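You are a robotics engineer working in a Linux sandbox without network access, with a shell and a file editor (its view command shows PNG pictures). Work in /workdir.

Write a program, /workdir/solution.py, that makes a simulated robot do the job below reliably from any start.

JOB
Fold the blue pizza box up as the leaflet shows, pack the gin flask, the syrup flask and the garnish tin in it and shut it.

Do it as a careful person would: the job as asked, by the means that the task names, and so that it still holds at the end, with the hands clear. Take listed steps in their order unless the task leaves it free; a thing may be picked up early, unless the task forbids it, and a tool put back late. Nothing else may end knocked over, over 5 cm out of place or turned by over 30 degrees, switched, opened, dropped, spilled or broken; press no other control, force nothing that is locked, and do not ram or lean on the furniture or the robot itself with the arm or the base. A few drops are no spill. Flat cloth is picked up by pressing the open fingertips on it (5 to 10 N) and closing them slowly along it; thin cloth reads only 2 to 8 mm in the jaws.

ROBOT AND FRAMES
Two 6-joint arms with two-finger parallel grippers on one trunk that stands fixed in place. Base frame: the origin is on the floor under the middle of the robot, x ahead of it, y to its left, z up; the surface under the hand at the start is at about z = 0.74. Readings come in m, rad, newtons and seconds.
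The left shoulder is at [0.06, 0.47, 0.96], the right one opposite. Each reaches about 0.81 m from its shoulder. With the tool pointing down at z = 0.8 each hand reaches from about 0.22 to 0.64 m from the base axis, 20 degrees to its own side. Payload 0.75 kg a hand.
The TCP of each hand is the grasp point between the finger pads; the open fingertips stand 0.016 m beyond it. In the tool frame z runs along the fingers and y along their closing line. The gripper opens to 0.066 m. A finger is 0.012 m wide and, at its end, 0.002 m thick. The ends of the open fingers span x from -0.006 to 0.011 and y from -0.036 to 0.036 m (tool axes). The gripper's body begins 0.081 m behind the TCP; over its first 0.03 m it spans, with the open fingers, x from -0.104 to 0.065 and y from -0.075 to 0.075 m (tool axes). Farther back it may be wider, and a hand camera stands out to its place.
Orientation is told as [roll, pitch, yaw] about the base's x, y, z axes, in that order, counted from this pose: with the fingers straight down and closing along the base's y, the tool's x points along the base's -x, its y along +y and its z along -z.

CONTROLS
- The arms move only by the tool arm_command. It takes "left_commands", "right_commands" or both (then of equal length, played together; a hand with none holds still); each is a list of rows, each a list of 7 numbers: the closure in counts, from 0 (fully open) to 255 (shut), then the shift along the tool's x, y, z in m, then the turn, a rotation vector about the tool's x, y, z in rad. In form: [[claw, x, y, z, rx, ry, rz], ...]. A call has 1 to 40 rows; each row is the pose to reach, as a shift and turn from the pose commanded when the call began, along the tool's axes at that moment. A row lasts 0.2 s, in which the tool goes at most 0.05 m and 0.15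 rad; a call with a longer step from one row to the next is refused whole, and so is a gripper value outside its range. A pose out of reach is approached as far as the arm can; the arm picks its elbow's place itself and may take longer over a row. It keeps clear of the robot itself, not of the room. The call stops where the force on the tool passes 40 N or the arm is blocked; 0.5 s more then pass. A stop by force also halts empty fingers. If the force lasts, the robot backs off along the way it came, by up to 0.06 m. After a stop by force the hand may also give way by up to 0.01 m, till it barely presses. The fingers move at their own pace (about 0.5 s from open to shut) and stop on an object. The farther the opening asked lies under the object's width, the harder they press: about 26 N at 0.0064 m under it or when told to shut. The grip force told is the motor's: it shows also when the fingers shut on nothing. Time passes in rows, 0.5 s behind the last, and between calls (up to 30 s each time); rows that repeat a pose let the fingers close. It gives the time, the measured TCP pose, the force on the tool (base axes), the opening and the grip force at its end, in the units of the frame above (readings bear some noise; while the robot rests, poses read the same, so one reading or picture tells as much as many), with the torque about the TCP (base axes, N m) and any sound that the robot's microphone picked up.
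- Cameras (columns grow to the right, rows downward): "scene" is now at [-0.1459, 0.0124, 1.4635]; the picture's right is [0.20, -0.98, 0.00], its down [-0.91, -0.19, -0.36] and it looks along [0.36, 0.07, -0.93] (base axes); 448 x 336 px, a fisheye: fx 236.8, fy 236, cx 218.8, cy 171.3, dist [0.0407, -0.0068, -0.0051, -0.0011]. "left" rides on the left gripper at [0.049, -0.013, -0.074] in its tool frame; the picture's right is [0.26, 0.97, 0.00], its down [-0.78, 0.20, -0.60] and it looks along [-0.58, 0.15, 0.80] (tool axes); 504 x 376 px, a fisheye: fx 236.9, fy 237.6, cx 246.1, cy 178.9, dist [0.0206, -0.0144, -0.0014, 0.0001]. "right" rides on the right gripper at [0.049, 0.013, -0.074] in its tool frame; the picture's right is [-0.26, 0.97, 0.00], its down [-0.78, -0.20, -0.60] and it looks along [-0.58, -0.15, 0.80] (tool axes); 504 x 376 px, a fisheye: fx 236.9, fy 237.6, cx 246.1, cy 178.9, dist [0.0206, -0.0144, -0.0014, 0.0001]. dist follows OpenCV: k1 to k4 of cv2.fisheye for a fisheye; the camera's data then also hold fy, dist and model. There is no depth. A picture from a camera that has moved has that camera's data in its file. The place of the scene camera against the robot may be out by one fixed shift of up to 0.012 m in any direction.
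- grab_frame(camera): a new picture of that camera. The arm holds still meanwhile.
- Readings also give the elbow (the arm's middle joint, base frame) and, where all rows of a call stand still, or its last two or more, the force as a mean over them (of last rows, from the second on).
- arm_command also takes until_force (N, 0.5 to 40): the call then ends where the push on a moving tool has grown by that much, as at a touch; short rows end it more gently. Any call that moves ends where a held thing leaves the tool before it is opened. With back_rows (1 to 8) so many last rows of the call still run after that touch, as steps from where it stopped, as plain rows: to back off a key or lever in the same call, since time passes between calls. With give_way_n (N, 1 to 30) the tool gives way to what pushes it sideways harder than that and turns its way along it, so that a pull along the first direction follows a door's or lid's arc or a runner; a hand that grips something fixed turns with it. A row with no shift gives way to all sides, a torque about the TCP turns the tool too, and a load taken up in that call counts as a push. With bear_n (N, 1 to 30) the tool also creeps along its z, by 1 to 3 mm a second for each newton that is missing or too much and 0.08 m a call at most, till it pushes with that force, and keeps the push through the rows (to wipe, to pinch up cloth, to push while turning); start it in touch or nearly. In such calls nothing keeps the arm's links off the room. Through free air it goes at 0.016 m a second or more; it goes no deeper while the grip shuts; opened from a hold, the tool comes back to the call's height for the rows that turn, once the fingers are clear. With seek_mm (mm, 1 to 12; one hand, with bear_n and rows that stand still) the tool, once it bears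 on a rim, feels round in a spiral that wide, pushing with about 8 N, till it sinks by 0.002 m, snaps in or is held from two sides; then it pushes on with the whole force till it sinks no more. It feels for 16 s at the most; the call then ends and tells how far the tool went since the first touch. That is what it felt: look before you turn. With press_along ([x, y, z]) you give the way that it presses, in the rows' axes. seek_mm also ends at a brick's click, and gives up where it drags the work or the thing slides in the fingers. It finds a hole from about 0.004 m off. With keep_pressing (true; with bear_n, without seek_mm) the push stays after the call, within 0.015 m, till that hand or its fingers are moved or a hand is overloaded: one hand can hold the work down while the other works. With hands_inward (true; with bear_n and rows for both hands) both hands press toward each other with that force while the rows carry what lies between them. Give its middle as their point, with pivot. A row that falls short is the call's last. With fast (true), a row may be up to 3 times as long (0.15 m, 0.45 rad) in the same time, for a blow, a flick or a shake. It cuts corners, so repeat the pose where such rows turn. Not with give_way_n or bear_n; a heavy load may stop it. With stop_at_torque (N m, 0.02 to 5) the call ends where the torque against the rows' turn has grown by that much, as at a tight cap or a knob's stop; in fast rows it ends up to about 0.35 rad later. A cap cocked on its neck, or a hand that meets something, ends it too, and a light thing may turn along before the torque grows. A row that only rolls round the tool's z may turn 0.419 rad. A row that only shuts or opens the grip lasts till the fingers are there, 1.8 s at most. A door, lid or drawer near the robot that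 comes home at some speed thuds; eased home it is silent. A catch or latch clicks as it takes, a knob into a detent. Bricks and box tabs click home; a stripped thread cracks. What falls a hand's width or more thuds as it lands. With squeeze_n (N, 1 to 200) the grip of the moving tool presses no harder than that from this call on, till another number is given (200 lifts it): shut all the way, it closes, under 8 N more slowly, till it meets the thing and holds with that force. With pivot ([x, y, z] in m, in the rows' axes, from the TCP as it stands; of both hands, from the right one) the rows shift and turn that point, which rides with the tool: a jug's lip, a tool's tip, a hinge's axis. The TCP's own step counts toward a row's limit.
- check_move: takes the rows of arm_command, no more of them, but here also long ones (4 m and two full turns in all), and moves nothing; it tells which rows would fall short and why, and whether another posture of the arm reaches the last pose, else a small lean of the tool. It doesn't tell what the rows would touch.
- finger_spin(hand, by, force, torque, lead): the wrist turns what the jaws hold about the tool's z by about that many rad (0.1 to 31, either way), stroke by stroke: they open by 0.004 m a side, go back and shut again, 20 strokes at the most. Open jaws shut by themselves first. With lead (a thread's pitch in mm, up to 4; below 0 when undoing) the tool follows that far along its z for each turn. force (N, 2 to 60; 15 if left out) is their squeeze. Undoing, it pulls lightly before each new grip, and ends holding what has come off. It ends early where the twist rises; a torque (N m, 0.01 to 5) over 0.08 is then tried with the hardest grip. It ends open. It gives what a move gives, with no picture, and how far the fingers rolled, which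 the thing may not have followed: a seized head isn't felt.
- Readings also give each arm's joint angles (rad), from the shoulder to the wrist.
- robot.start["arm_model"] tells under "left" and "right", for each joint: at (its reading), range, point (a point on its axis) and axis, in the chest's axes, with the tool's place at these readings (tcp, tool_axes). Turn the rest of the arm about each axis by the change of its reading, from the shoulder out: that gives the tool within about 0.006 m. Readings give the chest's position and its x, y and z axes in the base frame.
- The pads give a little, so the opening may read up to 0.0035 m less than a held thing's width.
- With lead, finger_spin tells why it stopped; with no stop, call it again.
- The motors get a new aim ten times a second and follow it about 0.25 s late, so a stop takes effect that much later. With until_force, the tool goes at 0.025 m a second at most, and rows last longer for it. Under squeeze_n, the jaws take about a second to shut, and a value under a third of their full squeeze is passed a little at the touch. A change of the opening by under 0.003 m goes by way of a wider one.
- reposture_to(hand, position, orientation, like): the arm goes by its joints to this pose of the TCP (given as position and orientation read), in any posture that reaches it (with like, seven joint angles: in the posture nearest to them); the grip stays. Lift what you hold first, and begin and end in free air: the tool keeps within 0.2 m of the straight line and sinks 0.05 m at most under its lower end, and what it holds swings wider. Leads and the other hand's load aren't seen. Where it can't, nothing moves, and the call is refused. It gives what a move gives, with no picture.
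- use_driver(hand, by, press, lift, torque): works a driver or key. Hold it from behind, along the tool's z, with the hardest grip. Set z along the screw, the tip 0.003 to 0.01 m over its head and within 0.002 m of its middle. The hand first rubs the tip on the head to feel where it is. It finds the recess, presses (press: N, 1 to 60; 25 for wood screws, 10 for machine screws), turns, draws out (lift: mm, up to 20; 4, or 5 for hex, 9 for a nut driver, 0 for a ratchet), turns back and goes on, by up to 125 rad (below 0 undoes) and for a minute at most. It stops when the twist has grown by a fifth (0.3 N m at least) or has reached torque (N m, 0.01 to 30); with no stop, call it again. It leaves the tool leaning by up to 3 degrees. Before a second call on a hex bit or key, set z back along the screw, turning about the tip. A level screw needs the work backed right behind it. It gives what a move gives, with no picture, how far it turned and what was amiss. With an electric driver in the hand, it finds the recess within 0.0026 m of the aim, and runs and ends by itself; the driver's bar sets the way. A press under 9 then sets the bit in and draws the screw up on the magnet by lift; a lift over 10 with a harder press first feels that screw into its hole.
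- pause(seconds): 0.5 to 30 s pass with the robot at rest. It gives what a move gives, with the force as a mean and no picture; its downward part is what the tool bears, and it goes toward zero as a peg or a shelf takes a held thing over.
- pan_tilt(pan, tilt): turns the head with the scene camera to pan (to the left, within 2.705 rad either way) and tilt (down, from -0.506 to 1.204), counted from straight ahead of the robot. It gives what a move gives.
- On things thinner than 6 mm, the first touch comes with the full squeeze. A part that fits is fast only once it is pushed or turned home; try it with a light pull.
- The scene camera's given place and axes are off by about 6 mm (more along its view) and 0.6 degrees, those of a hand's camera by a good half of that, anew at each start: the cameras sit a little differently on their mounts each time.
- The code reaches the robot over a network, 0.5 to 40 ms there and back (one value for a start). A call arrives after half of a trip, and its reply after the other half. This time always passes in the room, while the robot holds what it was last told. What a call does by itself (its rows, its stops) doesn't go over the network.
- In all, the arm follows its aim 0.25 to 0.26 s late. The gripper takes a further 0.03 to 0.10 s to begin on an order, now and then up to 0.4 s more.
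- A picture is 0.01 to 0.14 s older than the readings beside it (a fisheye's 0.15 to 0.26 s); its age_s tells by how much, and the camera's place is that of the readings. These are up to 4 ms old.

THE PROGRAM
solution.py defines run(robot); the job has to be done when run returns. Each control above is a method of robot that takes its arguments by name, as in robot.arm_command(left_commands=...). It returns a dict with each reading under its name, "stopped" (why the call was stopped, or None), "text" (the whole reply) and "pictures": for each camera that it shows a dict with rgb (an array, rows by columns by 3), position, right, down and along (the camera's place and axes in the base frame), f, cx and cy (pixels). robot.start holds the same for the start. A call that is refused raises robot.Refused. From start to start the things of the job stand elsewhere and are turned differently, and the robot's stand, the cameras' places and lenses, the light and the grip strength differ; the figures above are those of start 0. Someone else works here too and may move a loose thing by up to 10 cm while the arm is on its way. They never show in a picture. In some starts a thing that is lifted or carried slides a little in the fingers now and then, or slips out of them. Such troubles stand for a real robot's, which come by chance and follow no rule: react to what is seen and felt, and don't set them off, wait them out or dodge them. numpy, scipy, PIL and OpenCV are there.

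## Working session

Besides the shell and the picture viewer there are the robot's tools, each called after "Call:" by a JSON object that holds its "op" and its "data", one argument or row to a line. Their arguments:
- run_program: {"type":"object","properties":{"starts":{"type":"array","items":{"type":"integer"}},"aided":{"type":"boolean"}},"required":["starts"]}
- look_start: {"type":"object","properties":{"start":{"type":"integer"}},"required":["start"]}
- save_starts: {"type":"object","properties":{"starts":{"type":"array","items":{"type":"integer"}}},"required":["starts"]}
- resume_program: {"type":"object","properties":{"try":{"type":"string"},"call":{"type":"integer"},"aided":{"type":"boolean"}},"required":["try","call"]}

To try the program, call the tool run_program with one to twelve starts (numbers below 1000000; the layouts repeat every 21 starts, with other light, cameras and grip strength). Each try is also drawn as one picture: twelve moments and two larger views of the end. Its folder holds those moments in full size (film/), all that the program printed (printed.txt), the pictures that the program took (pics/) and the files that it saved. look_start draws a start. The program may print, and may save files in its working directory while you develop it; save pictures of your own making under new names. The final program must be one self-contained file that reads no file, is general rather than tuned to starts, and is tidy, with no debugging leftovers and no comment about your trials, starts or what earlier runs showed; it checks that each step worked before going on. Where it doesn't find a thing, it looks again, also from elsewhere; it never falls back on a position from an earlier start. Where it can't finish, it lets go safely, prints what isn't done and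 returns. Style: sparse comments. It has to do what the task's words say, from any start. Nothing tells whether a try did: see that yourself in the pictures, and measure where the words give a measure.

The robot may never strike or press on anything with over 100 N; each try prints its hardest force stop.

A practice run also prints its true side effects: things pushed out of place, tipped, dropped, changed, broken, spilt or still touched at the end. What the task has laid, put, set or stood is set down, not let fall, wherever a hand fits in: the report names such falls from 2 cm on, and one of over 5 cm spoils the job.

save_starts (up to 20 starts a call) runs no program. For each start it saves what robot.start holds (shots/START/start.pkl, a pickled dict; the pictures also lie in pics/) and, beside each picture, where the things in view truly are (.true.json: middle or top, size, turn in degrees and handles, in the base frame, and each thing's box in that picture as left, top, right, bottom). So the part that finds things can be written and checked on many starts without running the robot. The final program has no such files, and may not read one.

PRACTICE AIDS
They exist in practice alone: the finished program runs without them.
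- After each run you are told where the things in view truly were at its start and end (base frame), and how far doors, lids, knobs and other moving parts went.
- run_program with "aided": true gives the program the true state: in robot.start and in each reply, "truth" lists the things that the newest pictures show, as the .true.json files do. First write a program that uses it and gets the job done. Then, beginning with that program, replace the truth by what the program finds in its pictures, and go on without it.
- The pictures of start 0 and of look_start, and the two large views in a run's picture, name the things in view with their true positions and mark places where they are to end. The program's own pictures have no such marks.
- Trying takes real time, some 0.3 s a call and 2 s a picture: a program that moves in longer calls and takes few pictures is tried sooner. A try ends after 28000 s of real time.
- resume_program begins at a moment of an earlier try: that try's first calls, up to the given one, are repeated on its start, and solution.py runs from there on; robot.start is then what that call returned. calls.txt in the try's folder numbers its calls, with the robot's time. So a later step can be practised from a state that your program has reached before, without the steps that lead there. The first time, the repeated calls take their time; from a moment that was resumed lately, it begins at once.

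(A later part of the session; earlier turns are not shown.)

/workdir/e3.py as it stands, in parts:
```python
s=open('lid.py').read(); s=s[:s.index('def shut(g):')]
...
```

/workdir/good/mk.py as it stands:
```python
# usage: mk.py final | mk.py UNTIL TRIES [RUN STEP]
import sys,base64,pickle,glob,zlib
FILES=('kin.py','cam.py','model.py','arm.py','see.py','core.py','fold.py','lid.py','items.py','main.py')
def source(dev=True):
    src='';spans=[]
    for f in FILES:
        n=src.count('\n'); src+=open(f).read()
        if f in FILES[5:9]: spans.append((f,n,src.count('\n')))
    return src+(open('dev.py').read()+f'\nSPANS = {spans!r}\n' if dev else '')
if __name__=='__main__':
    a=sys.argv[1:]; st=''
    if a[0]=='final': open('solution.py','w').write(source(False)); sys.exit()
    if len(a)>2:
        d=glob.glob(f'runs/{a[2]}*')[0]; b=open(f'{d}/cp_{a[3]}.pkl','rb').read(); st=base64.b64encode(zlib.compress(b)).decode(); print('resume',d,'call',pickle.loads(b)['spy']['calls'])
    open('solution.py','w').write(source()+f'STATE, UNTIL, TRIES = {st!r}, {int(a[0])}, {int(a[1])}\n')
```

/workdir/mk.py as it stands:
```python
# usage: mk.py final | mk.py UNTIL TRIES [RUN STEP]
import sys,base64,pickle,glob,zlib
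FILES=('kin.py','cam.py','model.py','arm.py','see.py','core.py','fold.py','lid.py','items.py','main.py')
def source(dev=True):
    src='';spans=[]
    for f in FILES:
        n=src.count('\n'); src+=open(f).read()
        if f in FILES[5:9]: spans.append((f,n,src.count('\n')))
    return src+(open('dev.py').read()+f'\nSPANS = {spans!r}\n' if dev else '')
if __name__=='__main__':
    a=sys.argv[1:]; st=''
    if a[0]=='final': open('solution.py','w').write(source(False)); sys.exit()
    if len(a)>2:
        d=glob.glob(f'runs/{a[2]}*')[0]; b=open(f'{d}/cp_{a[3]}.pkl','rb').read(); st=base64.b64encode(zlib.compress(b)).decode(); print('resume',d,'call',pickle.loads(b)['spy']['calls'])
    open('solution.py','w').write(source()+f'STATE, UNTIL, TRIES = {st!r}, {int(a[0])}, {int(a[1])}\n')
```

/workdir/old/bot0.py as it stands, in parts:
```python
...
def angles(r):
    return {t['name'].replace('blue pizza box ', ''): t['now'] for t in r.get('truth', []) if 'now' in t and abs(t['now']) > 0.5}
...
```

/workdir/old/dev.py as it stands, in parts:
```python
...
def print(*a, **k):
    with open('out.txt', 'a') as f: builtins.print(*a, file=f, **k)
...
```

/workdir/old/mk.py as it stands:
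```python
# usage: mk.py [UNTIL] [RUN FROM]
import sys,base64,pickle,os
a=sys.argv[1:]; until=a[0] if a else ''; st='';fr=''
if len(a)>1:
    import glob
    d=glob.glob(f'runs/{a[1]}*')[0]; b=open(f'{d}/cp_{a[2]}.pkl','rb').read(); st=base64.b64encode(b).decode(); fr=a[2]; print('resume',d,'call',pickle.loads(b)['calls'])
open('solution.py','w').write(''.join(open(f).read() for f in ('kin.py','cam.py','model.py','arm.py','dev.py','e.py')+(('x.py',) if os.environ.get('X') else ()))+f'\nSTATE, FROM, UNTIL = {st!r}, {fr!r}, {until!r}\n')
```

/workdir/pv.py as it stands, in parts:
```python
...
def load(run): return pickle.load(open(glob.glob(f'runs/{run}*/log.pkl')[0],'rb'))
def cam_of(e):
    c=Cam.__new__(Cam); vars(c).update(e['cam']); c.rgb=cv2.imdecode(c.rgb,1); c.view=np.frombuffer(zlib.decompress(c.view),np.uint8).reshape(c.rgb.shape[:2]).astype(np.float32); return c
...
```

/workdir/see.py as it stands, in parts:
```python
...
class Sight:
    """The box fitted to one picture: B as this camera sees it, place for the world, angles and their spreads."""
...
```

View /workdir/v/a.png

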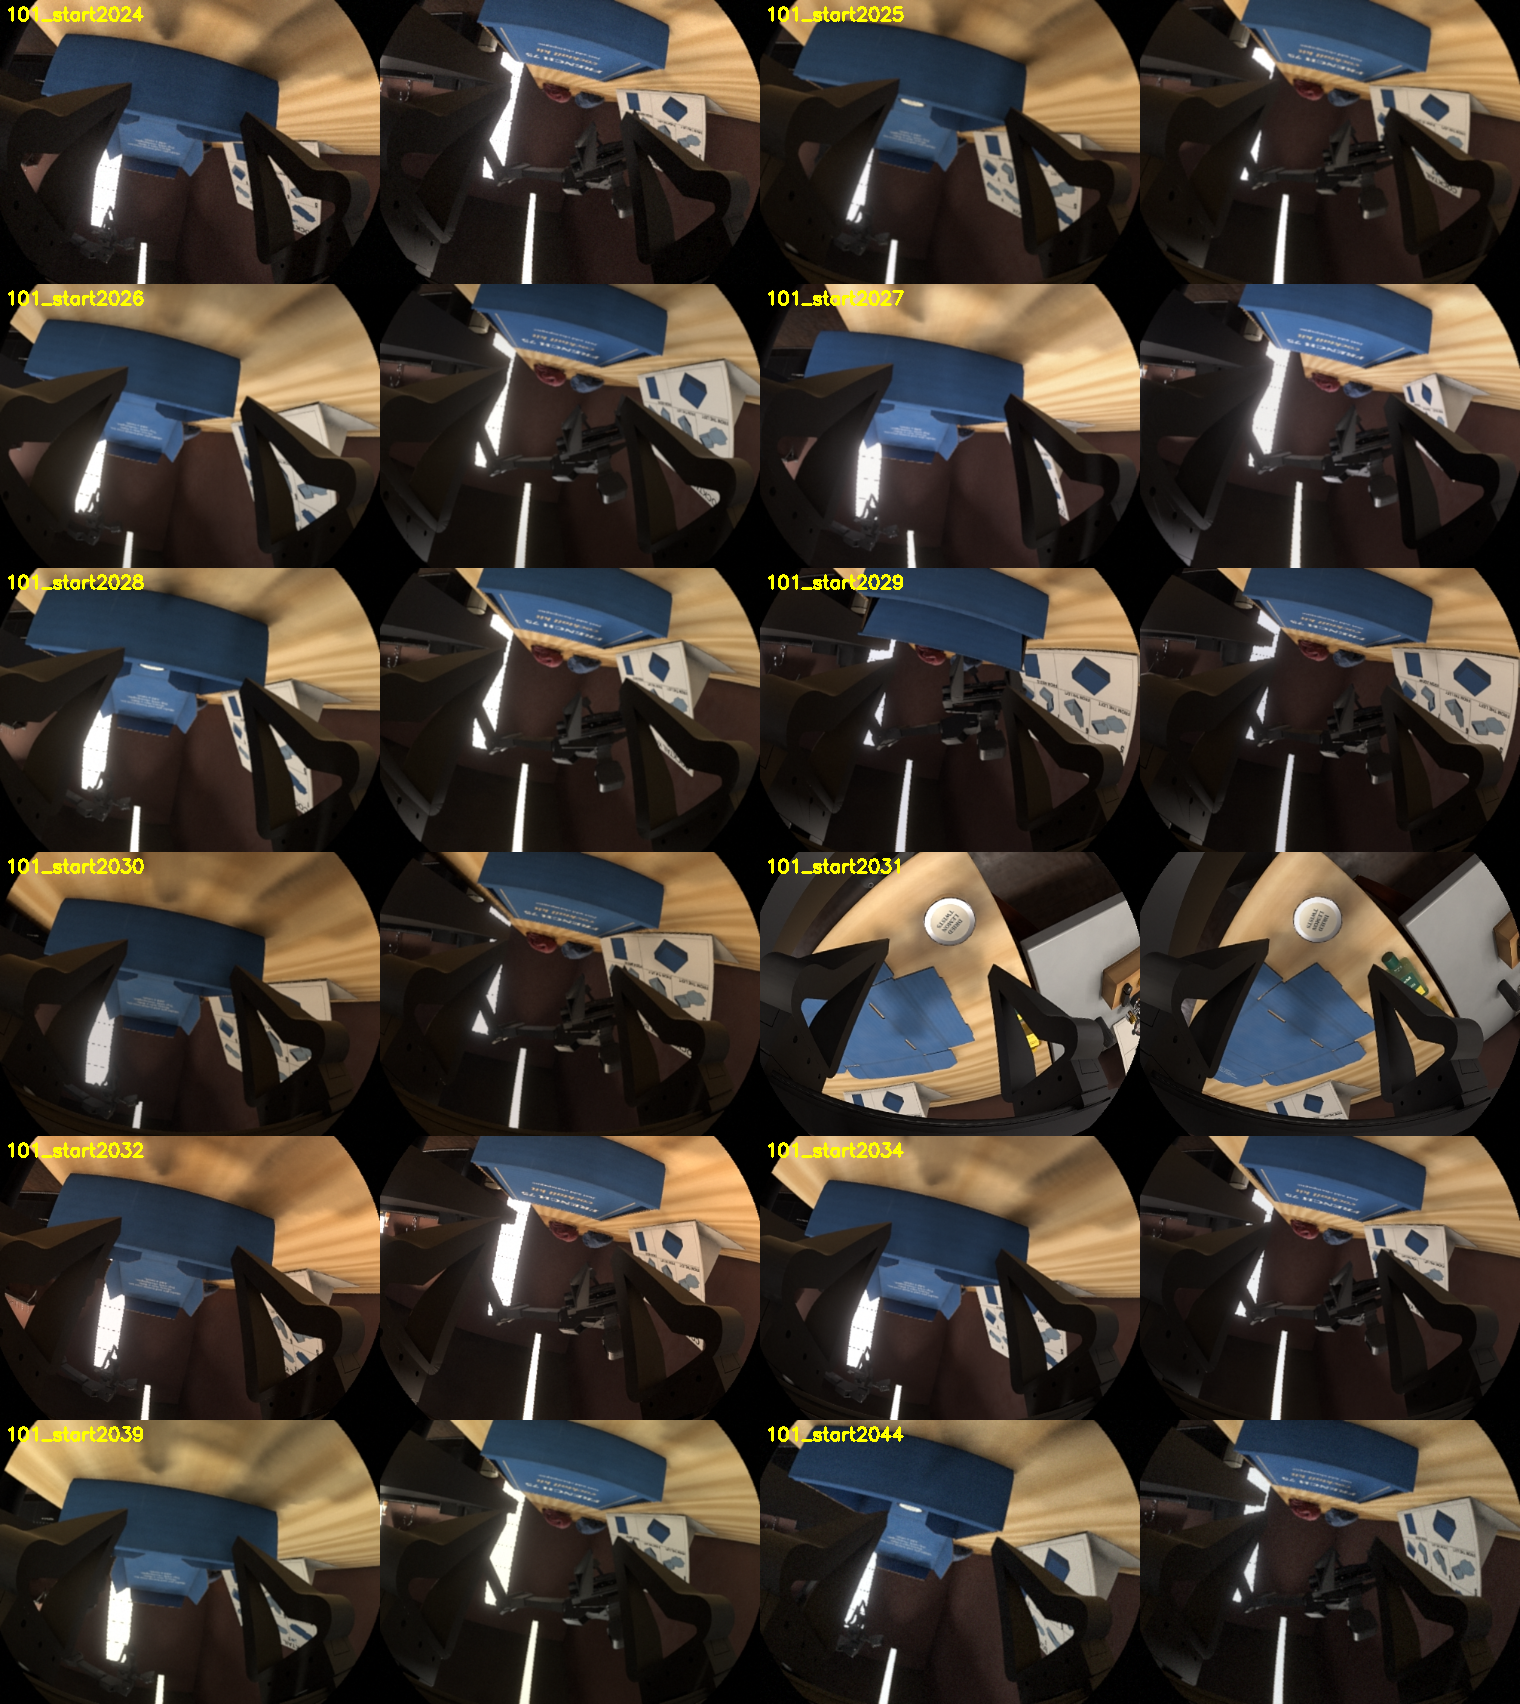

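```bash
cd /workdir && cat t10.py t12.py dry.py; cat runs/101_start2031/printed.txt; sed -n 205,300p runs/101_start2031/calls.txt | cut -c1-200
```

```text
import sys,glob,json,time,copy
from pv import *
def pic(d,n):
    p=glob.glob(f'{d}/pics/{n:03d}_*.png')[0]; j=json.load(open(p[:-3]+'json')); j['rgb']=cv2.imread(p)[...,::-1].copy(); return j,p.split('_')[-1][:-4]
def cam_at(d,n):
    j,h=pic(d,n); c=Cam(j); T=pose(c.p,c.R)@np.linalg.inv(mount_guess(h))
    ps=[json.load(open(p[:-3]+'json'))|{'rgb':cv2.imread(p)[...,::-1].copy()} for p in sorted(glob.glob(f'{d}/pics/00?_{h}.png'))[:2]]
    C=T@fit_mount(h,ps); c.p,c.R=C[:3,3],C[:3,:3]; c.view=clear_view(c,h); return c,T
ANG={FAR:90,NEAR:90,'front':90,'top':82,'inner':98,'flap':95,('wing',1):88,('wing',-1):88,**{e:90 for e in EARS}}
def moved(c,E):
    c=copy.copy(c); C=np.linalg.inv(E)@pose(c.p,c.R); c.p,c.R=C[:3,3],C[:3,:3]; return c
if __name__=='__main__':
    d='runs/097_start2023'; ims=[]; B=station(LID_PLACE)
    def go(n,ang,E=np.eye(4),**kw):
        c,T=cam_at(d,n); c=moved(c,E); t=time.time()
        s=Sight(c,B,{**ANG,**ang},{k:4 for k in ('back','lid','flap')},(.008,.008,.04),HAND_ERROR,T[:3,3],**kw)
        X=apply(np.linalg.inv(s.B),T[:3,3])
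        tx='%d %d/%d odd%.0f b%.0f l%.0f f%.0f'%(n,s.found,s.shown,s.odd,s.angles['back'],s.angles['lid'],s.angles['flap'])
        print(tx,np.round((apply(E@s.B,X)-apply(s.place,X))*1000),np.round(s.place[:2,3]*1000),round(heading(s.place)),'rot',np.round(np.degrees(logR((E@s.B@np.linalg.inv(s.place))[:3,:3])),1),'%.1fs'%(time.time()-t),'hand',np.round(apply(np.linalg.inv(B),apply(T,[0.0035,0,0.016]))*1000))
        ims.append(overlay(c,BOX,fr(s.B,s.angles),None,1,tx,True,fr(B,{**ANG,**ang}))); return s
    s=go(570,{'back':46,'lid':22,('wing',1):56,('wing',-1):56}); E=s.B@np.linalg.inv(s.place)
    go(581,{**lid_angles(128),('wing',1):56,('wing',-1):56}); go(594,lid_angles(143))
    go(602,lid_angles(158)); go(602,lid_angles(158),E); go(602,lid_angles(158),reaches=(80,45,20,8))
    go(602,lid_angles(167)); go(602,lid_angles(167),E); go(611,lid_angles(166)); go(611,lid_angles(166),E); go(644,lid_angles(166)); go(644,lid_angles(166),E)
    sheet(ims,3)
import sys,glob,copy,os
os.environ['OMP_NUM_THREADS']='1'; os.environ['OPENBLAS_NUM_THREADS']='1'
from pv import *
from multiprocessing import Pool
cv2.setNumThreads(1)
K=float(sys.argv[1])
def one(d):
    L=pickle.load(open(d,'rb')); errs={'left':[],'right':[]}; out=[]; seen=set()
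    for e in L:
        if 'args' not in e or 'look' not in e['where'] or e['call'] in seen or not e['fit']: continue
        seen.add(e['call']); A=e['args']; c=cam_of(e); about=A['about']
        h=min(SIDE,key=lambda h:np.linalg.norm((pose(c.p,c.R)@np.linalg.inv(mount_guess(h)))[:3,3]-about))
        q=ik(h,pose(c.p,c.R)@np.linalg.inv(mount_guess(h)))
        if q is None: continue
        def S(c,o,guess,sl):
            try: return Sight(c,A['places'][0],{**A['angles'],**o},A['doubt'],(sl,sl,4*sl),A['error'],about,guess,**A['kw'])
            except Failed: return None
        s0=max(filter(None,[S(c,o,NO_ERROR,A['slack']) for o in A['options']]),key=lambda s:s.score)
        M=twist(K*s0.error*HAND_ERROR,about); Mi=np.linalg.inv(M)
        C=M@pose(c.p,c.R); c.p,c.R=C[:3,3],C[:3,:3]
        likely=min(errs[h],key=lambda s:np.linalg.norm(s[0]-q),default=(0,NO_ERROR))[1]
        res={}
        for sl in (.005,.015):
            f0=list(filter(None,[S(c,o,NO_ERROR,sl) for o in A['options']])); f1=list(filter(None,[S(c,o,likely,sl) for o in A['options']]))
            for name,fs,lim in (('old',f0,40),('new40',f0+f1,40),('new60',f0+f1,60)):
                b=max(fs,key=lambda s:s.score,default=None)
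                if name not in res and b and b.found>=max(20,.65*b.shown) and b.odd<=lim: res[name]=b
            if len(res)==3: break
        if 'new60' in res and res['new60'].found>.85*res['new60'].shown: errs[h].append((q,res['new60'].error))
        X=apply(np.linalg.inv(s0.B),about)
        dev={k:(round(float(np.linalg.norm(apply(Mi@b.B,X)-about))*1000,1),round(max([abs(b.angles[p]-e['true'].get(p,b.angles[p])) for p in A['doubt']]+[0])),b.found,b.shown,round(b.odd)) for k,b in res.items()}
        out.append((d[5:-8],e['call'],e['where'].split('<')[1],round(s0.odd),dev,float(np.linalg.norm((s0.error*(1+K)-likely))),float(np.linalg.norm(s0.error*(1+K)))))
    return out
if __name__=='__main__':
    ds=sorted(glob.glob('runs/087_*/log.pkl')+glob.glob('runs/09[0-6]_*/log.pkl'))
    R=sum(Pool(os.cpu_count()).map(one,ds),[]); pickle.dump(R,open('r12_%s.pkl'%sys.argv[1],'wb'))
    print(len(R),'looks; odd pct',np.percentile([r[3] for r in R],[50,90,99,100]),'guess dist',np.mean([r[5] for r in R]),'vs',np.mean([r[6] for r in R]))
    for k in ('old','new40','new60'):
        print(k,'miss',sum(k not in r[4] for r in R),'off>4',sum(k in r[4] and r[4][k][0]>4 for r in R),'angle>12',sum(k in r[4] and r[4][k][1]>12 for r in R))
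    for r in R:
        o,n=r[4].get('old'),r[4].get('new60')
        if not o or not n or max(o[0],n[0])>3.5 or abs(o[1]-n[1])>5: print(*r[:4],o,n)
# usage: dry.py layouts... : reach / leaflet check without the robot
import sys,pickle,time
from mk import source
from lay import layout
exec(source()+"STATE=''\n")
say=builtins.print
Failed.__init__=lambda e,*a:(Exception.__init__(e,*a),print('    FAILED',where(),*a))[0]
class Mock:
    class Refused(Exception): pass
    def __init__(s,i):
        s.start=pickle.load(open(f'shots/{i}/start.pkl','rb')); s.r=dict(s.start,text='',stopped=None); s.T,s.P=layout(i) if i<20 else (pickle.load(open('runs/080_start20/cp_1.pkl','rb'))['spy']['things'],None)
    def arm_command(s,**kw):
        for h in SIDE:
            if h+'_commands' in kw:
                a=getattr(g,h); T=fk(h,a.q); s.r[h+'_position']=T[:3,3]; s.r[h+'_orientation']=Rot.from_matrix(T[:3,:3]@R0).as_euler('xyz'); s.r[h+'_opening']=max(.002,OPEN*(1-a.grip/255)); s.r[h+'_grasp_force']=15; s.r[h+'_joint angles']=np.insert(a.q,2,0)
        s.r['t']+=.2*len(list(kw.values())[0])+.5; s.n=getattr(s,'n',0)+1
        return dict(s.r)
    def pause(s,seconds): s.r['t']+=seconds; return dict(s.r)
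plan0=Arm.plan
def plan(a,T,*r):
    out=plan0(a,T,*r); w=where()
    d=np.linalg.norm(T[:3,3]-T[:3,2]*L3-shoulder(a.h)); c=clearance(g.room-(g.room<.001),T,OPEN*(1-a.grip/255))
    if d>.592: warn[w+' far']=max(warn.get(w+' far',0),round(d*1000))
    if c<0: warn[w+' room']=min(warn.get(w+' room',0),round(c*1000))
    if np.abs(a.q[[3,5]]).max()>2.93: warn[w+' wrist']=round(np.abs(a.q[[3,5]]).max(),2)
    if abs(a.q[4])<.12: warn[w+' sing']=round(a.q[4],2)
    return out
Arm.plan=plan; Arm.pinch=lambda a,*r:a.jaws(0)
def look(g,*a,**k): g.options=[{}]; return g.B
Job.look=look; Job.watch=lambda g,*a:look(g) is not None; Job.survey=lambda g:g.park()
def spot(g,a,n): return g.items[n]
holds=lambda a,n:True
sd=set_down
def set_down(a,T,name): sd(a,T,name); V and print('    ',a.h,name,np.round(T[:2,3]*1000),'lean %.0f'%math.degrees(math.acos(-T[2,2])))
V='-v' in sys.argv; last=int(sys.argv[sys.argv.index('-u')+1]) if '-u' in sys.argv else 99
for i in [int(x) for x in sys.argv[1:(sys.argv+['-v']).index('-u' if '-u' in sys.argv else '-v')]]:
    m=Mock(i); g=Job(m); warn={}; b=m.T['blue pizza box']; g.B=planar(*b['centre'][:2],D(b['yaw']-180)); t0=time.time()
    g.items={n:planar(*m.T[n]['centre'][:2],D(m.T[n]['yaw'])) for n in ITEMS}
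    if i<20: cam=Cam(m.P[-1]); cam.view=clear_view(cam,'scene'); B=find_box(cam,g.B,{},[[0]],.05)[0]; cam.p+=(g.B-Sight(cam,B,{},{},(.008,.008,.05),(0,0,.008,0,0,0),B[:3,3],gap=3,reaches=(12,6)).B)[:3,3]; map_table(g,cam)
    else: st=pickle.load(open('runs/080_start20/cp_1.pkl','rb')); g.table,g.room=st['table'],st['room']
    g.park(); print(i)
    for what,done,step in STEPS[1:last]:
        try:
            for k in range(3):
                if not done(g): step(g); g.clicks=2*(g.clicks>0 or 'roll' in what)
            if not done(g): print('   NOT DONE',what)
            if 'ready' in what and any(in_the_way(g,n) for n in ITEMS): print('   in the way',[n for n in ITEMS if in_the_way(g,n)])
        except Failed as e: break
    print('   t %.0f calls %d cpu %.0f'%(m.r['t'],m.n,time.time()-t0),warn)
Could not lay the blank ready this time: the syrup flask slipped from the fingers.
Could not lay the blank ready this time: stopped in row 5 (right hand): the force on the tool passed its limit at 40 N (the readings are from after the stop); the commanded pose is now the measured one.
Could not crease the near side this time: the right hand missed its hold.
Could not crease the near side this time: the right hand missed its hold.
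Could not crease the near side this time: the right hand missed its hold.
Could not crease the near side this time: the right hand missed its hold.
Could not crease the near side this time: the right hand missed its hold.
Could not crease the near side this time: the right hand missed its hold.
Could not crease the near side this time: the right hand missed its hold.
Could not crease the near side this time: the right hand missed its hold.
Not done: crease the near side, fold up the near side, turn the ears in, crease the front wall, roll the front wall over, click the tabs home, fold up the back wall, fold the far wing, fold the near wing, fold the flap, set the flap, pack the gin flask, pack the syrup flask, pack the garnish tin, keep the items clear of the flap, tuck the wings in, shut the lid (the right hand missed its hold).
205 300.9 s pause
206 300.9 s grab_frame
207 301.7 s arm_command
208 314.2 s pause
209 316.8 s arm_command
210 318.1 s arm_command
211 319.8 s arm_command
212 325.6 s arm_command
213 326.7 s arm_command
214 327.7 s pause
215 327.7 s grab_frame
216 332.1 s arm_command
217 332.1 s grab_frame
218 333.4 s grab_frame
219 337.9 s arm_command
220 338.9 s pause
221 338.9 s grab_frame
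222 340.5 s arm_command
223 341.2 s arm_command
224 342.9 s arm_command
225 344.4 s arm_command
226 345.8 s arm_command
227 346.9 s arm_command
228 347.6 s arm_command
229 348.4 s arm_command
230 349.1 s arm_command
231 351.1 s arm_command
232 352.4 s arm_command
233 354.5 s arm_command
234 355.5 s pause
235 355.5 s grab_frame
236 359.3 s arm_command
237 363.2 s arm_command
238 364.2 s pause
239 364.2 s grab_frame
240 366.0 s arm_command
241 367.6 s arm_command
242 368.7 s arm_command
243 369.6 s arm_command
244 371.1 s arm_command
245 375.1 s arm_command
246 375.1 s grab_frame
247 375.3 s grab_frame
248 375.6 s grab_frame
249 375.8 s grab_frame
250 380.3 s arm_command
251 381.3 s pause
252 381.3 s grab_frame
253 382.9 s arm_command
254 384.6 s arm_command
255 386.1 s arm_command
256 387.4 s arm_command
257 388.6 s arm_command
258 389.3 s arm_command
259 390.0 s arm_command
260 390.7 s arm_command
261 391.4 s arm_command
262 393.3 s arm_command
263 394.7 s arm_command
264 396.8 s arm_command
265 397.8 s pause
266 397.8 s grab_frame
267 401.6 s arm_command
268 405.5 s arm_command
269 406.5 s pause
270 406.5 s grab_frame
271 408.3 s arm_command
272 409.8 s arm_command
273 410.9 s arm_command
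274 411.9 s arm_command
275 413.4 s arm_command
276 417.3 s arm_command
277 417.3 s grab_frame
278 417.5 s grab_frame
279 417.9 s grab_frame
280 418.1 s grab_frame
281 422.6 s arm_command
282 423.6 s pause
283 423.6 s grab_frame
284 425.1 s arm_command
285 425.8 s arm_command
286 426.5 s arm_command
287 427.2 s arm_command
288 429.0 s arm_command
289 430.5 s arm_command
290 431.8 s arm_command
291 432.9 s arm_command
292 433.7 s arm_command
293 434.4 s arm_command
294 436.3 s arm_command
295 437.6 s arm_command
296 439.8 s arm_command
297 440.8 s pause
298 440.8 s grab_frame
299 444.5 s arm_command
300 448.5 s arm_command
```

```bash
cd /workdir && cat lid.py && cat dev.py && nproc && ls runs/*/log.pkl | wc -l && ls runs/*/log.pkl | tail -60 | tr '\n' ' '
```

```text
def hold(g, place=LID_PLACE):
    """The left hand takes the tray by its front wall, if it has not, and keeps it at the place."""
    a = g.left
    if g.held is None:
        H = lambda z: hand([0, 93, z], aim(90, 0, 10))
        a.finger(0)
        a.go(g.B @ H(75), 0.045)
        B = g.look(a)
        a.move(B @ H(75), B @ H(24), step=0.012)
        a.pinch(0.005, 0.014)
        g.held = a.want
    g.B, g.held = station(place), station(place) @ np.linalg.inv(g.B) @ g.held
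    a.move(g.held, step=0.008, turn=0.04)
    a.move(a.want, push=(0, 0, -4))
    a.rest()


def release(g):
    if g.held is not None:
        g.left.jaws(0.03)
        g.left.rise(0.06)
        g.held = None


def swung(yaw):
    """The lid's working place, turned about the middle of the front wall."""
    x, y, _ = LID_PLACE
    return x + 0.093 * sin(yaw), y + 0.093 * (1 - cos(yaw)), yaw


def fold_back(g):
    """The left hand tips the tray to lift the lid's end; the right forks the lid there and swings it up."""
    a, holder = g.right, g.left
    g.park(a)
    hold(g)
    B, flat = g.B, holder.want
    a.finger(0)
    a.go(B @ hand([0, -135, 75], aim(0)), OPEN)
    A = g.look(a, needed=False)
    # An ear that stands out would meet the rising wall edge on.
    a.move(*[A @ hand([0, y, z], aim(0)) for y, z in ((-130, 22), (-81, 22), (-88, 70))], step=0.008)
    tipped = lambda t: B @ twist([0, 0, 0, -D(t), 0, 0], [0, 0.098, 0]) @ np.linalg.inv(B) @ flat
    fork = lambda t: axes([0, sin(t), cos(t)], [0, cos(t), -sin(t)])
    arc = lambda t, r=208: A @ hand([0, -96.5 - r * cos(t), r * sin(t)], fork(t - 14), -33)
    a.finger(-33)
    a.go(pose([0, -0.125, 0.018]) @ arc(25), OPEN)
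    more = max(0, 18 - 0.6 * g.angles['back'])
    holder.move(tipped(more / 2), tipped(more), turn=0.05)
    a.move(arc(25), step=0.015)
    holder.move(tipped(more / 2), tipped(-4), turn=0.05)
    holder.move(holder.want, push=(0, 0, -4))
    holder.rest()
    g.expect({'back': 35}, {'back': 15}, {'back': 0}, doubt=6)
    g.doubt['lid'] = 3
    a.move(*map(arc, (32, 40, 50, 60, 70, 80, 90, 97)), step=0.015)
    g.pause(8)
    a.move(*map(arc, (85, 70, 55, 38)), arc(38, 310), step=0.025)
    g.look(a, needed=False)
    g.watch()


def fold_wing(g, s):
    """Turns the wing in a loose fork, so that the lid is left free."""
    a, part = g.right, ('wing', s)
    hold(g, swung(-3 if s > 0 else 10))
    z = np.array([-s * sin(12), cos(12), 0])
    R = axes([0, 0, 1], z)
    wing = lambda t: B @ panel_frames({**g.angles, part: t})[part]
    P = lambda t, slack=0, out=0: wing(t) @ hand([112 * s, -313, 1.5] + (20 - out) * z, R @ Rz(-s * D(slack)))
    B, t0 = g.B, g.angles[part]
    a.finger(0)
    a.go(up(0.035) @ P(t0, 0, 60), 0.05)
    a.settle(up(0.035) @ P(t0, 0, 45))
    B, t0 = g.look(a), g.angles[part]
    a.move(P(t0, 0, 45), P(t0), step=0.012)
    a.jaws(0.009, 3)
    g.expect({part: 56}, {part: 28}, {part: t0})
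    a.move(*[P(t, 21) for t in np.linspace(t0, 105, 9)], turn=0.08)
    g.pause(5)
    a.move(P(90, 21), P(75, 21), P(60, 5), turn=0.12)
    a.jaws(0.03)
    a.move(P(60, 0, 60), step=0.015)
    a.move(up(0.02) @ P(60, 0, 75), opening=OPEN)
    g.look(a)


def fold_flap(g):
    a = g.right
    hold(g)
    P = lambda t, out=0: B @ panel_frames({**g.angles, 'flap': t})['flap'] @ hand([0, -352 - out, 1.5], axes([0, 0, 1], [0, 1, 0]))
    B, t0 = g.B, g.angles['flap']
    a.finger(0)
    a.go(up(0.035) @ P(t0, 55), OPEN)
    a.settle(up(0.035) @ P(t0, 40))
    B, t0 = g.look(a), g.angles['flap']
    a.move(P(t0, 40), P(t0), step=0.012)
    a.pinch()
    g.expect({'flap': 72}, {'flap': 35}, {'flap': t0})
    a.move(*map(P, np.linspace(t0, 124, 11)[1:]), turn=0.08)
    g.pause(10)
    a.move(P(110), P(95), P(75), turn=0.12)
    a.jaws(0.03)
    a.move(P(75, 45), step=0.015)
    g.watch()


def flatten_flap(g):
    """Squeezes the flap toward the lid, so that it springs back to no less than a right angle."""
    a = g.right
    hold(g)
    lid = lambda: B @ panel_frames(g.angles)['lid']
    tilted = lambda tilt: axes([0, -sin(tilt), cos(tilt)], [0, cos(tilt), sin(tilt)])
    P = lambda s, z, width, tilt=0: lid() @ hand([0, -330.8 + s, z], tilted(tilt), -width / 2)
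    B = g.B
    a.finger(-33)
    a.go(P(-50, -15, 66, 20), OPEN)
    a.settle(P(-30, -15, 66, 20))
    B = g.look(a, needed=False)
    a.finger(-22)
    a.move(P(-25, -12, 44, 20), opening=0.044, hold=2)
    a.settle(P(-10, -12, 44, 20), 0.003)
    g.expect({'flap': 94}, {'flap': 72})
    a.move(P(5, -12, 44, 20), P(18, -9, 40, 20), P(30, -2, 32, 15), P(42, 3, 26, 8),
           opening=[0.044, 0.04, 0.032, 0.026], step=0.004, push=lid()[:3, 1] * 4)
    a.finger(-9)
    a.move(P(48, 3, 22, 3), P(50, 3, 18), opening=[0.022, 0.017], step=0.003, hold=2)
    g.pause(10)
    a.finger(-33)
    a.move(P(50, -5, 66), opening=OPEN, step=0.008, hold=2)
    # Face on, the flap's angle does not show, so the hand looks from above.
    a.move(P(-30, -8, 66), P(-50, -8, 66), P(-63, 30, 66, -40), step=0.02)
    g.look(a, needed=False)


def lid_angles(t, bent=0):
    """How the back wall and the lid share a swing of t in all."""
    bend = max(bent, np.clip((t - 36) / 7, 0, 6))
    return {'back': min(90, t - bend), 'lid': max(bend, t - 90)}


def corner(t, x, s=1, off=0, bent=0):
    """One finger behind the lid, swung by t, and the other outside its wing at x."""
    F = panel_frames(lid_angles(t, bent))['lid']
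    e = np.interp(t, (36, 90, 120, 180), (5, 15, 32, 50)) if s > 0 else 92
    R = axes(Rx(-D(max(t, 42))) @ [-60.2, 0, -27 * s], [0, cos(e), -sin(e)])
    return hand(apply(F, np.array([s * (x - 60), -267.6 + 20 * (s < 0), -off - 1]) / 1000) * 1000, R, 33 * s)


def from_front(x, y, z, dip):
    return hand([x, y, z], axes([1, 0, 0], [0, -cos(dip), -sin(dip)]))


def swing(g):
    return g.angles['back'] + g.angles['lid']


WINGS_IN = {('wing', 1): 88, ('wing', -1): 88}
SPRUNG = {'back': 46, 'lid': 22}


def tuck_wings(g):
    """Swings the lid over against a finger that stops the tray, and squeezes both wings in between the walls."""
    a, b = g.right, g.left
    if not is_at(g, LID_PLACE, 0.012, 4):
        hold(g)
        release(g)
    b.finger(0)
    b.go(g.B @ from_front(25, 150, 80, 40), OPEN)
    b.settle(g.B @ from_front(25, 125, 50, 40))
    B = g.look(b)
    b.move(B @ from_front(25, 108, 36, 40), B @ from_front(25, 99, 36, 40), step=0.005)
    b.rest()
    A, t0, bent = g.B, swing(g), g.angles['lid']
    a.finger(33)
    a.go(pose([0, -0.1, 0.01]) @ A @ corner(t0, 116, 1, 15, bent), OPEN)
    a.move(A @ corner(t0, 116, 1, 15, bent), step=0.015)
    g.expect(lid_angles(124), lid_angles(136), SPRUNG, lid_angles(t0, bent), doubt=6)
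    a.move(*[A @ corner(t, 116, bent=bent) for t in np.linspace(t0 + 5, 128, 8)], step=0.015)
    g.pause(5)
    b.move(*[B @ from_front(25, y, z, 40) for y, z in ((115, 38), (145, 90), (145, 220))], step=0.02)
    b.finger(-33)
    T = up(0.08) @ g.B @ corner(124, 125, -1, 5)
    b.go(pose([0, 0.06, 0]) @ T)
    b.move(T)
    B, t0 = g.look(b), swing(g)
    shift, turn = apart(g.B, A)
    if t0 < 112 or shift > 0.02 or turn > D(7):
        raise Failed('the lid did not come over squarely')
    A = A @ pose((corner(128, 116) - corner(t0, 116))[:3, 3] * [0, 1, 1])
    b.settle(up(0.02) @ B @ corner(t0, 125, -1))
    b.move(B @ corner(t0, 125, -1), step=0.008)

    def both(way, x, inward, on, step):
        F = lambda s: B[:3, :3] @ [-s * inward, on * cos(way[0]), -on * sin(way[0])]
        together({a: ([A @ corner(t, x) for t in way], F(1)), b: ([B @ corner(t, x, -1) for t in way], F(-1))}, step)

    g.expect({**lid_angles(143), **WINGS_IN}, *[{**lid, **dict.fromkeys(WINGS_IN, 56)} for lid in (lid_angles(140), SPRUNG)], doubt=6)
    both([t0], 104, 1, 0.5, 0.004)
    both([t0], 76, 10, 0.5, 0.004)
    both(np.linspace(t0, 143, 5)[1:], 76, 10, 2, 0.005)
    both([143], 104, 0, 0, 0.008)
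    b.rise(0.11)
    b.move(pose([0, 0.17, 0]) @ b.want)
    b.go(g.B @ hand([0, 170, 130], aim(0, 0, 20)))
    g.look(b)
    if not tucked(g):
        raise Failed('a wing stayed outside')


def tucked(g):
    return swing(g) > 134 and min(map(g.angles.get, WINGS_IN)) > 76


def push_back(g):
    """The left fingertips push the tray square and back to the lid's working place."""
    b, B = g.left, g.B
    b.finger(0)
    b.go(B @ from_front(0, 160, 70, 40), OPEN)
    b.settle(B @ from_front(0, 130, 45, 40))
    seen = g.look(b)
    goal = station((g.B[0, 3], min(g.B[1, 3] - 0.006, LID_PLACE[1]), 0))
    there = seen @ np.linalg.inv(g.B) @ goal
    b.move(seen @ from_front(0, 112, 30, 40), there @ from_front(0, 98, 30, 40), step=0.005)
    b.move(there @ from_front(0, 130, 45, 40), step=0.01)
    g.B = goal
    g.look(b)


def shut(g):
    """Lowers the lid while the left fingertips steer its flap behind the front wall, and presses it home."""
    a, b = g.right, g.left
    by_touch = lambda: a.want @ np.linalg.inv(corner(swing(g), 104))
    A, high = by_touch(), swing(g) < 157
    a.finger(33)
    if a.parked():
        if g.B[1, 3] > LID_PLACE[1] + 0.015 or abs(heading(g.B)) > 6:
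            push_back(g)
        a.go(g.B @ corner(swing(g), 110, off=45), OPEN)
        A = g.look(a)
        a.move(A @ corner(swing(g), 110, off=14), step=0.01)
    if high:
        a.move(*[A @ corner(t, 104) for t in np.linspace(swing(g), 158, 3)], step=0.008, push=(0, 0, -2))
        g.expect(lid_angles(158), doubt=4)

    def steer(t, out=0):
        _, y, z = apply(panel_frames({**lid_angles(t), 'flap': 102})['flap'], [0, -0.359, 0]) * 1000
        return B @ from_front(0, y + out, max(z, 66), 25)

    B = g.B
    b.finger(0)
    b.go(steer(swing(g), 70), OPEN)
    b.settle(steer(swing(g), 40))
    B, t0 = g.look(b, needed=False), min(swing(g), 172)
    A = by_touch() if high else A
    if t0 < 170:
        if t0 > 163:
            # The flap's edge may stand on the wall, and slides off it only without a load.
            a.move(A @ corner(t0, 104, off=12), step=0.005)
        b.move(steer(t0, 15), steer(t0), step=0.005)
        way = np.linspace(t0, 172, 5)[1:]
        g.expect(lid_angles(173), lid_angles(166), doubt=4)
        together({a: ([A @ corner(t, 104) for t in way], (0, 0, -4)), b: (list(map(steer, way)), (0, 0, 0))}, 0.004)
    b.move(steer(172, 25), up(0.04) @ steer(172, 70), step=0.01)
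    g.look(b)
    if swing(g) < 168.5:
        raise Failed('the flap stands on the wall')
    g.expect(lid_angles(179), lid_angles(170), doubt=4)
    a.move(A @ corner(176, 104), A @ corner(180, 108), push=(0, 0, -14), step=0.005)
    g.pause(10)
    a.rise(0.08)
    g.look(b)
    g.park()


# ---------------- development harness
import pickle, base64, builtins, sys, traceback, time, zlib
np.set_printoptions(suppress=True, linewidth=220, precision=1)
NAMES = {'left side': ('side', 1), 'right side': ('side', -1), 'front wall': 'front', 'wall top': 'top', 'inner wall': 'inner', 'back wall': 'back', 'lid': 'lid', 'lid flap': 'flap',
         'left lid wing': ('wing', 1), 'right lid wing': ('wing', -1), 'left front ear': ('ear', 1, 1), 'left back ear': ('ear', 1, -1), 'right front ear': ('ear', -1, 1), 'right back ear': ('ear', -1, -1)}
def short(k): return k if isinstance(k, str) else k[0][0] + ''.join('+' if s > 0 else '-' for s in k[1:])
def say(*a):
    with open('out.txt', 'a') as f: builtins.print(*a, file=f)
def where():
    f, out = sys._getframe(1), []
    while f:
        n = f.f_lineno
        for name, lo, hi in SPANS:
            if lo < n <= hi and f.f_code.co_filename == where.__code__.co_filename and f.f_code.co_name not in ('send', 'pause', 'frame', '<lambda>', 'both', '<genexpr>'): out.append('%s:%d' % (f.f_code.co_name, n - lo))
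        f = f.f_back
    return '<'.join(out[:2])
class Spy:
    def __init__(s, robot):
        s.robot, s.start, s.Refused = robot, robot.start, robot.Refused
        s.st = dict(calls=0, true={}, told={}, B=None, tb=None, things={}, start=None); s.log = []; s.g = None
    def note(s, r, kind, kw):
        st = s.st
        for t in r.get('truth', []):
            n = t['name'].replace('blue pizza box ', ''); st['things'][n] = t
            if 'now' in t and n in NAMES: st['true'][NAMES[n]] = t['now']
            if n == 'blue pizza box': st['B'] = planar(*t['centre'][:2], D(t['yaw'] - 180)); st['tb'] = (round(t['centre'][0] * 1000), round(t['centre'][1] * 1000), round(t['yaw'] % 360 - 180), t['tilt'])
        now = {k: round(v, 1 if abs(v) < 4 else None) for k, v in st['true'].items()}
        ch = ['%s=%s' % (short(k), v) for k, v in now.items() if abs(v - st['told'].get(k, 0)) > (0.9 if abs(v) < 4 else 1.5)]
        st['told'].update({k: v for k, v in now.items() if '%s=%s' % (short(k), v) in ch})
        pos = {'box': st['tb'], **{n[:3]: (*[round(c * 1000) for c in t['centre'][:2]], round(t['yaw']), t['tilt'], round(t['centre'][2] * 1000 - 740)) for n, t in st['things'].items() if n in ITEMS}}
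        for n, v in pos.items():
            if v and (n not in st['told'] or np.abs(np.subtract(v, st['told'][n])).max() > 2): ch.append('%s=%s' % (n, ','.join(map(str, v)))); st['told'][n] = v
        x = ''
        for h in SIDE:
            if h + '_commands' in kw and st['B'] is not None and s.g:
                T = pose(r[h + '_position'], rpy2R(r[h + '_orientation']))
                x += ' %s%s o%.0f f%.1f' % (h[0], np.round(apply(np.linalg.inv(st['B']) @ T, getattr(s.g, h).spot) * 1000).astype(int).tolist(), r[h + '_opening'] * 1000, r[h + '_grasp_force'])
                F = np.array(r[h + '_contact_force']); x += ' F%s' % np.round(F).astype(int).tolist() if np.linalg.norm(F) > 27 else ''
        extra = [l[:160] for l in r.get('text', '').split('\n') if l and not l.startswith(('t:', 'left_', 'right_', 'left joints', 'right joints', 'chest', 'head', 'stops so far'))] if kind in ('arm_command', 'pause') else []
        if kind == 'arm_command' or ch or extra: say('#%d %s%s' % (st['calls'], where(), x.replace(', ', ' ')), *ch, *['!' + e for e in extra])
    def __getattr__(s, kind):
        def call(**kw):
            r = getattr(s.robot, kind)(**kw); s.st['calls'] += 1; s.note(r, kind, kw)
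            return {k: v for k, v in r.items() if k != 'truth'}
        return call
    def picture(s, cam, **kw):
        d = dict(vars(cam)); d['rgb'] = cv2.imencode('.png', cam.rgb)[1]; d['view'] = zlib.compress(np.uint8(cam.view).tobytes())
        s.log.append(dict(call=s.st['calls'], cam=d, where=where(), true=dict(s.st['true']), trueB=s.st['B'], things=dict(s.st['things']), **kw))
def spy_on(spy):
    match, items = Job.match, find_items
    def m(g, cam, places, slack, error, about, share, guesses=(NO_ERROR,), **kw):
        args = dict(places=places, slack=slack, error=error, about=about, kw=kw, angles=dict(g.angles), doubt=dict(g.doubt), options=list(g.options)); before = dict(g.angles)
        b = match(g, cam, places, slack, error, about, share, guesses, **kw); st = spy.st
        spy.picture(cam, args=args, fit=b and (b.B, b.angles))
        x = 'NO MATCH'
        if b:
            x = '%d/%d odd%.0f' % (b.found, b.shown, b.odd)
            if st['B'] is not None:
                X = apply(np.linalg.inv(b.B), about); e = lambda B: np.round((apply(B, X) - apply(st['B'], X)) * 1000).astype(int).tolist()
                x += ' local%s world%s %.0f' % (e(b.B), np.round((b.place - st['B'])[:2, 3] * 1000).astype(int).tolist(), (heading(b.place) - heading(st['B']) + 180) % 360 - 180)
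            x += ' ' + ' '.join('%s:%.0f(%s)' % (short(k), g.angles[k], '%.0f' % st['true'][k] if k in st['true'] else '?') for k in g.doubt if k in args['options'][0] or abs(g.angles[k] - st['true'].get(k, g.angles[k])) > 5) + (' UNSURE' if g.options[0] else '')
        say('   see #%d %s %s' % (st['calls'], where(), x.replace(', ', ' ')))
        return b
    def err(n, T):
        t = spy.st['things'].get(n)
        return '%s%s' % (n[:3], [round(v) for v in ((*(T[:2, 3] - t['centre'][:2]) * 1000, ((heading(T) - t['yaw'] + 180) % 360 - 180) * ('tin' not in n)) if t else (*T[:2, 3] * 1000, heading(T)))])
    def fi(cam, *a, **kw):
        out = items(cam, *a, **kw); spy.picture(cam, items=out)
        say('   items #%d' % spy.st['calls'], where(), *[err(n, T).replace(', ', ' ') for n, T in out.items()]); return out
    def f1(fit1):
        def f(cam, *a):
            out = fit1(cam, *a); found = spy.log[-1]['items']; name = min(found, key=lambda n: apart(found[n], out)[0])
            spy.log[-1]['item'] = (name, out); say('   item', err(name, out).replace(', ', ' '), 'z%.0f' % (out[2, 3] * 1000 - 740)); return out
        return f
    Job.match = m; globals().update(find_items=fi, fit_tin=f1(fit_tin), fit_flask=f1(fit_flask))
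    Failed.__init__ = lambda e, *a: (Exception.__init__(e, *a), say('   FAILED', where(), *a) if 'out of view' not in a[0] else 0)[0]
def run(robot):
    spy = Spy(robot); spy_on(spy); g = Job(spy); spy.g = g; first = 0
    if STATE:
        st = pickle.loads(zlib.decompress(base64.b64decode(STATE))); first = st.pop('step'); spy.st = st.pop('spy')
        for h in SIDE: vars(getattr(g, h)).update(st.pop(h))
        vars(g).update(st)
    else: spy.note(robot.start, 'start', {})
    try:
        for k, (what, done, step) in list(enumerate(STEPS))[first:]:
            st = {n: v for n, v in vars(g).items() if n not in ('robot', 'last', 'left', 'right')}
            st.update({h: {n: v for n, v in vars(getattr(g, h)).items() if n != 'rig'} for h in SIDE}, step=k, spy=spy.st)
            pickle.dump(st, open('cp_%d.pkl' % k, 'wb')); say('-- %d %s: call %d t %.0f' % (k, what, spy.st['calls'], g.last['t']))
            if k == UNTIL: break
            def counted(g, n=[0]):
                n[0] += 1
                if n[0] > TRIES: raise KeyboardInterrupt
                step(g)
            trouble = attempt(g, what, done, counted)
            if trouble: say('GAVE UP', what, trouble); break
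        else: say('-- DONE t %.0f' % g.last['t'])
    except KeyboardInterrupt: say('GAVE UP', what, 'tries')
    except Exception: say('CRASH', traceback.format_exc())
    finally:
        spy.grab_frame(camera='scene'); say('END', ' '.join('%s=%.0f' % (short(k), v) for k, v in spy.st['true'].items()))
        pickle.dump(spy.log, open('log.pkl', 'wb'))
2
155
runs/074_start14/log.pkl runs/074_start18/log.pkl runs/074_start5/log.pkl runs/074_start8/log.pkl runs/075_start11/log.pkl runs/075_start15/log.pkl runs/075_start2/log.pkl runs/075_start5/log.pkl runs/076_start1/log.pkl runs/076_start2/log.pkl runs/076_start4/log.pkl runs/076_start5/log.pkl runs/077_start2/log.pkl runs/077_start4/log.pkl runs/077_start6/log.pkl runs/077_start7/log.pkl runs/078_start2/log.pkl runs/078_start6/log.pkl runs/078_start7/log.pkl runs/078_start9/log.pkl runs/079_start10/log.pkl runs/079_start13/log.pkl runs/079_start16/log.pkl runs/079_start19/log.pkl runs/080_start10/log.pkl runs/080_start20/log.pkl runs/080_start29/log.pkl runs/080_start35/log.pkl runs/082_start20/log.pkl runs/082_start32/log.pkl runs/082_start36/log.pkl runs/082_start39/log.pkl runs/086_start28/log.pkl runs/086_start30/log.pkl runs/086_start35/log.pkl runs/086_start39/log.pkl runs/087_start21/log.pkl runs/087_start22/log.pkl runs/087_start24/log.pkl runs/087_start25/log.pkl runs/087_start33/log.pkl runs/087_start36/log.pkl runs/087_start38/log.pkl runs/087_start39/log.pkl runs/090_start1010/log.pkl runs/090_start1015/log.pkl runs/090_start1023/log.pkl runs/091_start1023/log.pkl runs/092_start1010/log.pkl runs/094_start2002/log.pkl runs/094_start2006/log.pkl runs/094_start2011/log.pkl runs/095_start2002/log.pkl runs/095_start2006/log.pkl runs/095_start2011/log.pkl runs/098_start1010/log.pkl runs/098_start2023/log.pkl runs/098_start36/log.pkl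 runs/099_start2023/log.pkl runs/100_start2023/log.pkl 
```

```bash
cd /workdir && cat > t15.py <<'E'
import sys,glob,copy,os
os.environ['OMP_NUM_THREADS']='1'; os.environ['OPENBLAS_NUM_THREADS']='1'
from pv import *
from multiprocessing import Pool
cv2.setNumThreads(1)
def one(d):
    L=pickle.load(open(d,'rb')); out=[]; seen=set()
    for e in L:
        if 'args' not in e or e['call'] in seen or not e['fit'] or len(e['args']['options'])<2: continue
        seen.add(e['call']); A=e['args']; c=cam_of(e); sl=A['slack']; fits=[]
        for B in A['places']:
            for k,o in enumerate(A['options']):
                try: fits.append((Sight(c,B,{**A['angles'],**o},A['doubt'],(sl,sl,4*sl),A['error'],A['about'],**A['kw']),k))
                except Failed: pass
        if not fits: continue
        b,kb=max(fits,key=lambda s:s[0].score)
        sure=all(min(b.spread[k] for k in o)<5 for o in A['options'] if o)
        sc=[max([s.score for s,k in fits if k==j],default=-999) for j in range(len(A['options']))]
        keys=list(A['options'][0])
        out.append((d[5:-8],e['call'],e['where'],sure,kb,np.round(sc).tolist(),(b.found,b.shown),[(str(k),round(b.angles[k]),round(b.spread[k],1),round(e['true'].get(k,-999))) for k in keys],[[round(v) for v in o.values()] for o in A['options']]))
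    return out
if __name__=='__main__':
    ds=sorted(glob.glob('runs/08[0-9]_*/log.pkl')+glob.glob('runs/09*/log.pkl')+glob.glob('runs/100*/log.pkl'))
    R=sum(Pool(2).map(one,ds,1),[]); pickle.dump(R,open('r15.pkl','wb'))
    print(len(R),'looks with options',sum(not r[3] for r in R),'unsure')
    for r in R:
        if not r[3] and (r[4]>0): print(*r)
    print('first-option unsure:')
    import collections
    print(collections.Counter(r[2] for r in R if not r[3] and r[4]==0))
E
time timeout 280 python3 t15.py
```

```text
514 looks with options 22 unsure
080_start10 488 look:89<carry:70 False 1 [62.0, 63.0] (74, 78) [('flap', 72, np.float64(8.0), 95)] [[94], [72]]
080_start35 508 look:89<flatten_flap:129 False 1 [148.0, 149.0] (160, 166) [('flap', 79, np.float64(5.9), 95)] [[94], [72]]
080_start35 529 spot:41<carry:76 False 1 [130.0, 133.0] (137, 139) [('flap', 72, np.float64(8.0), 95)] [[94], [72]]
082_start36 451 look:89<flatten_flap:129 False 1 [156.0, 158.0] (164, 170) [('flap', 80, np.float64(5.6), 94)] [[94], [72]]
082_start36 465 look:89<carry:74 False 1 [41.0, 41.0] (44, 43) [('flap', 72, np.float64(8.0), 94)] [[94], [72]]
082_start36 484 look:89<carry:74 False 1 [81.0, 82.0] (86, 88) [('flap', 72, np.float64(8.0), 94)] [[94], [72]]
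087_start33 404 look:89<flatten_flap:129 False 1 [167.0, 169.0] (177, 178) [('flap', 82, np.float64(5.0), 95)] [[94], [72]]
087_start33 426 spot:43<carry:80 False 1 [87.0, 87.0] (94, 101) [('flap', 72, np.float64(8.0), 95)] [[94], [72]]
087_start33 439 look:89<carry:74 False 1 [78.0, 78.0] (77, 73) [('flap', 72, np.float64(8.0), 95)] [[94], [72]]
087_start36 484 look:89<flatten_flap:129 False 1 [161.0, 162.0] (166, 168) [('flap', 78, np.float64(5.4), 96)] [[94], [72]]
087_start36 500 look:89<carry:74 False 1 [43.0, 43.0] (47, 47) [('flap', 72, np.float64(8.0), 96)] [[94], [72]]
090_start1015 446 look:89<flatten_flap:133 False 1 [157.0, 160.0] (163, 166) [('flap', 77, np.float64(5.4), 93)] [[94], [72]]
first-option unsure:
Counter({'spot:43<carry:80': 4, 'look:89<carry:74': 3, 'look:89<carry:70': 2, 'look:89<flatten_flap:129': 1})
real	0m42.877s
user	1m21.892s
sys	0m0.485s
```

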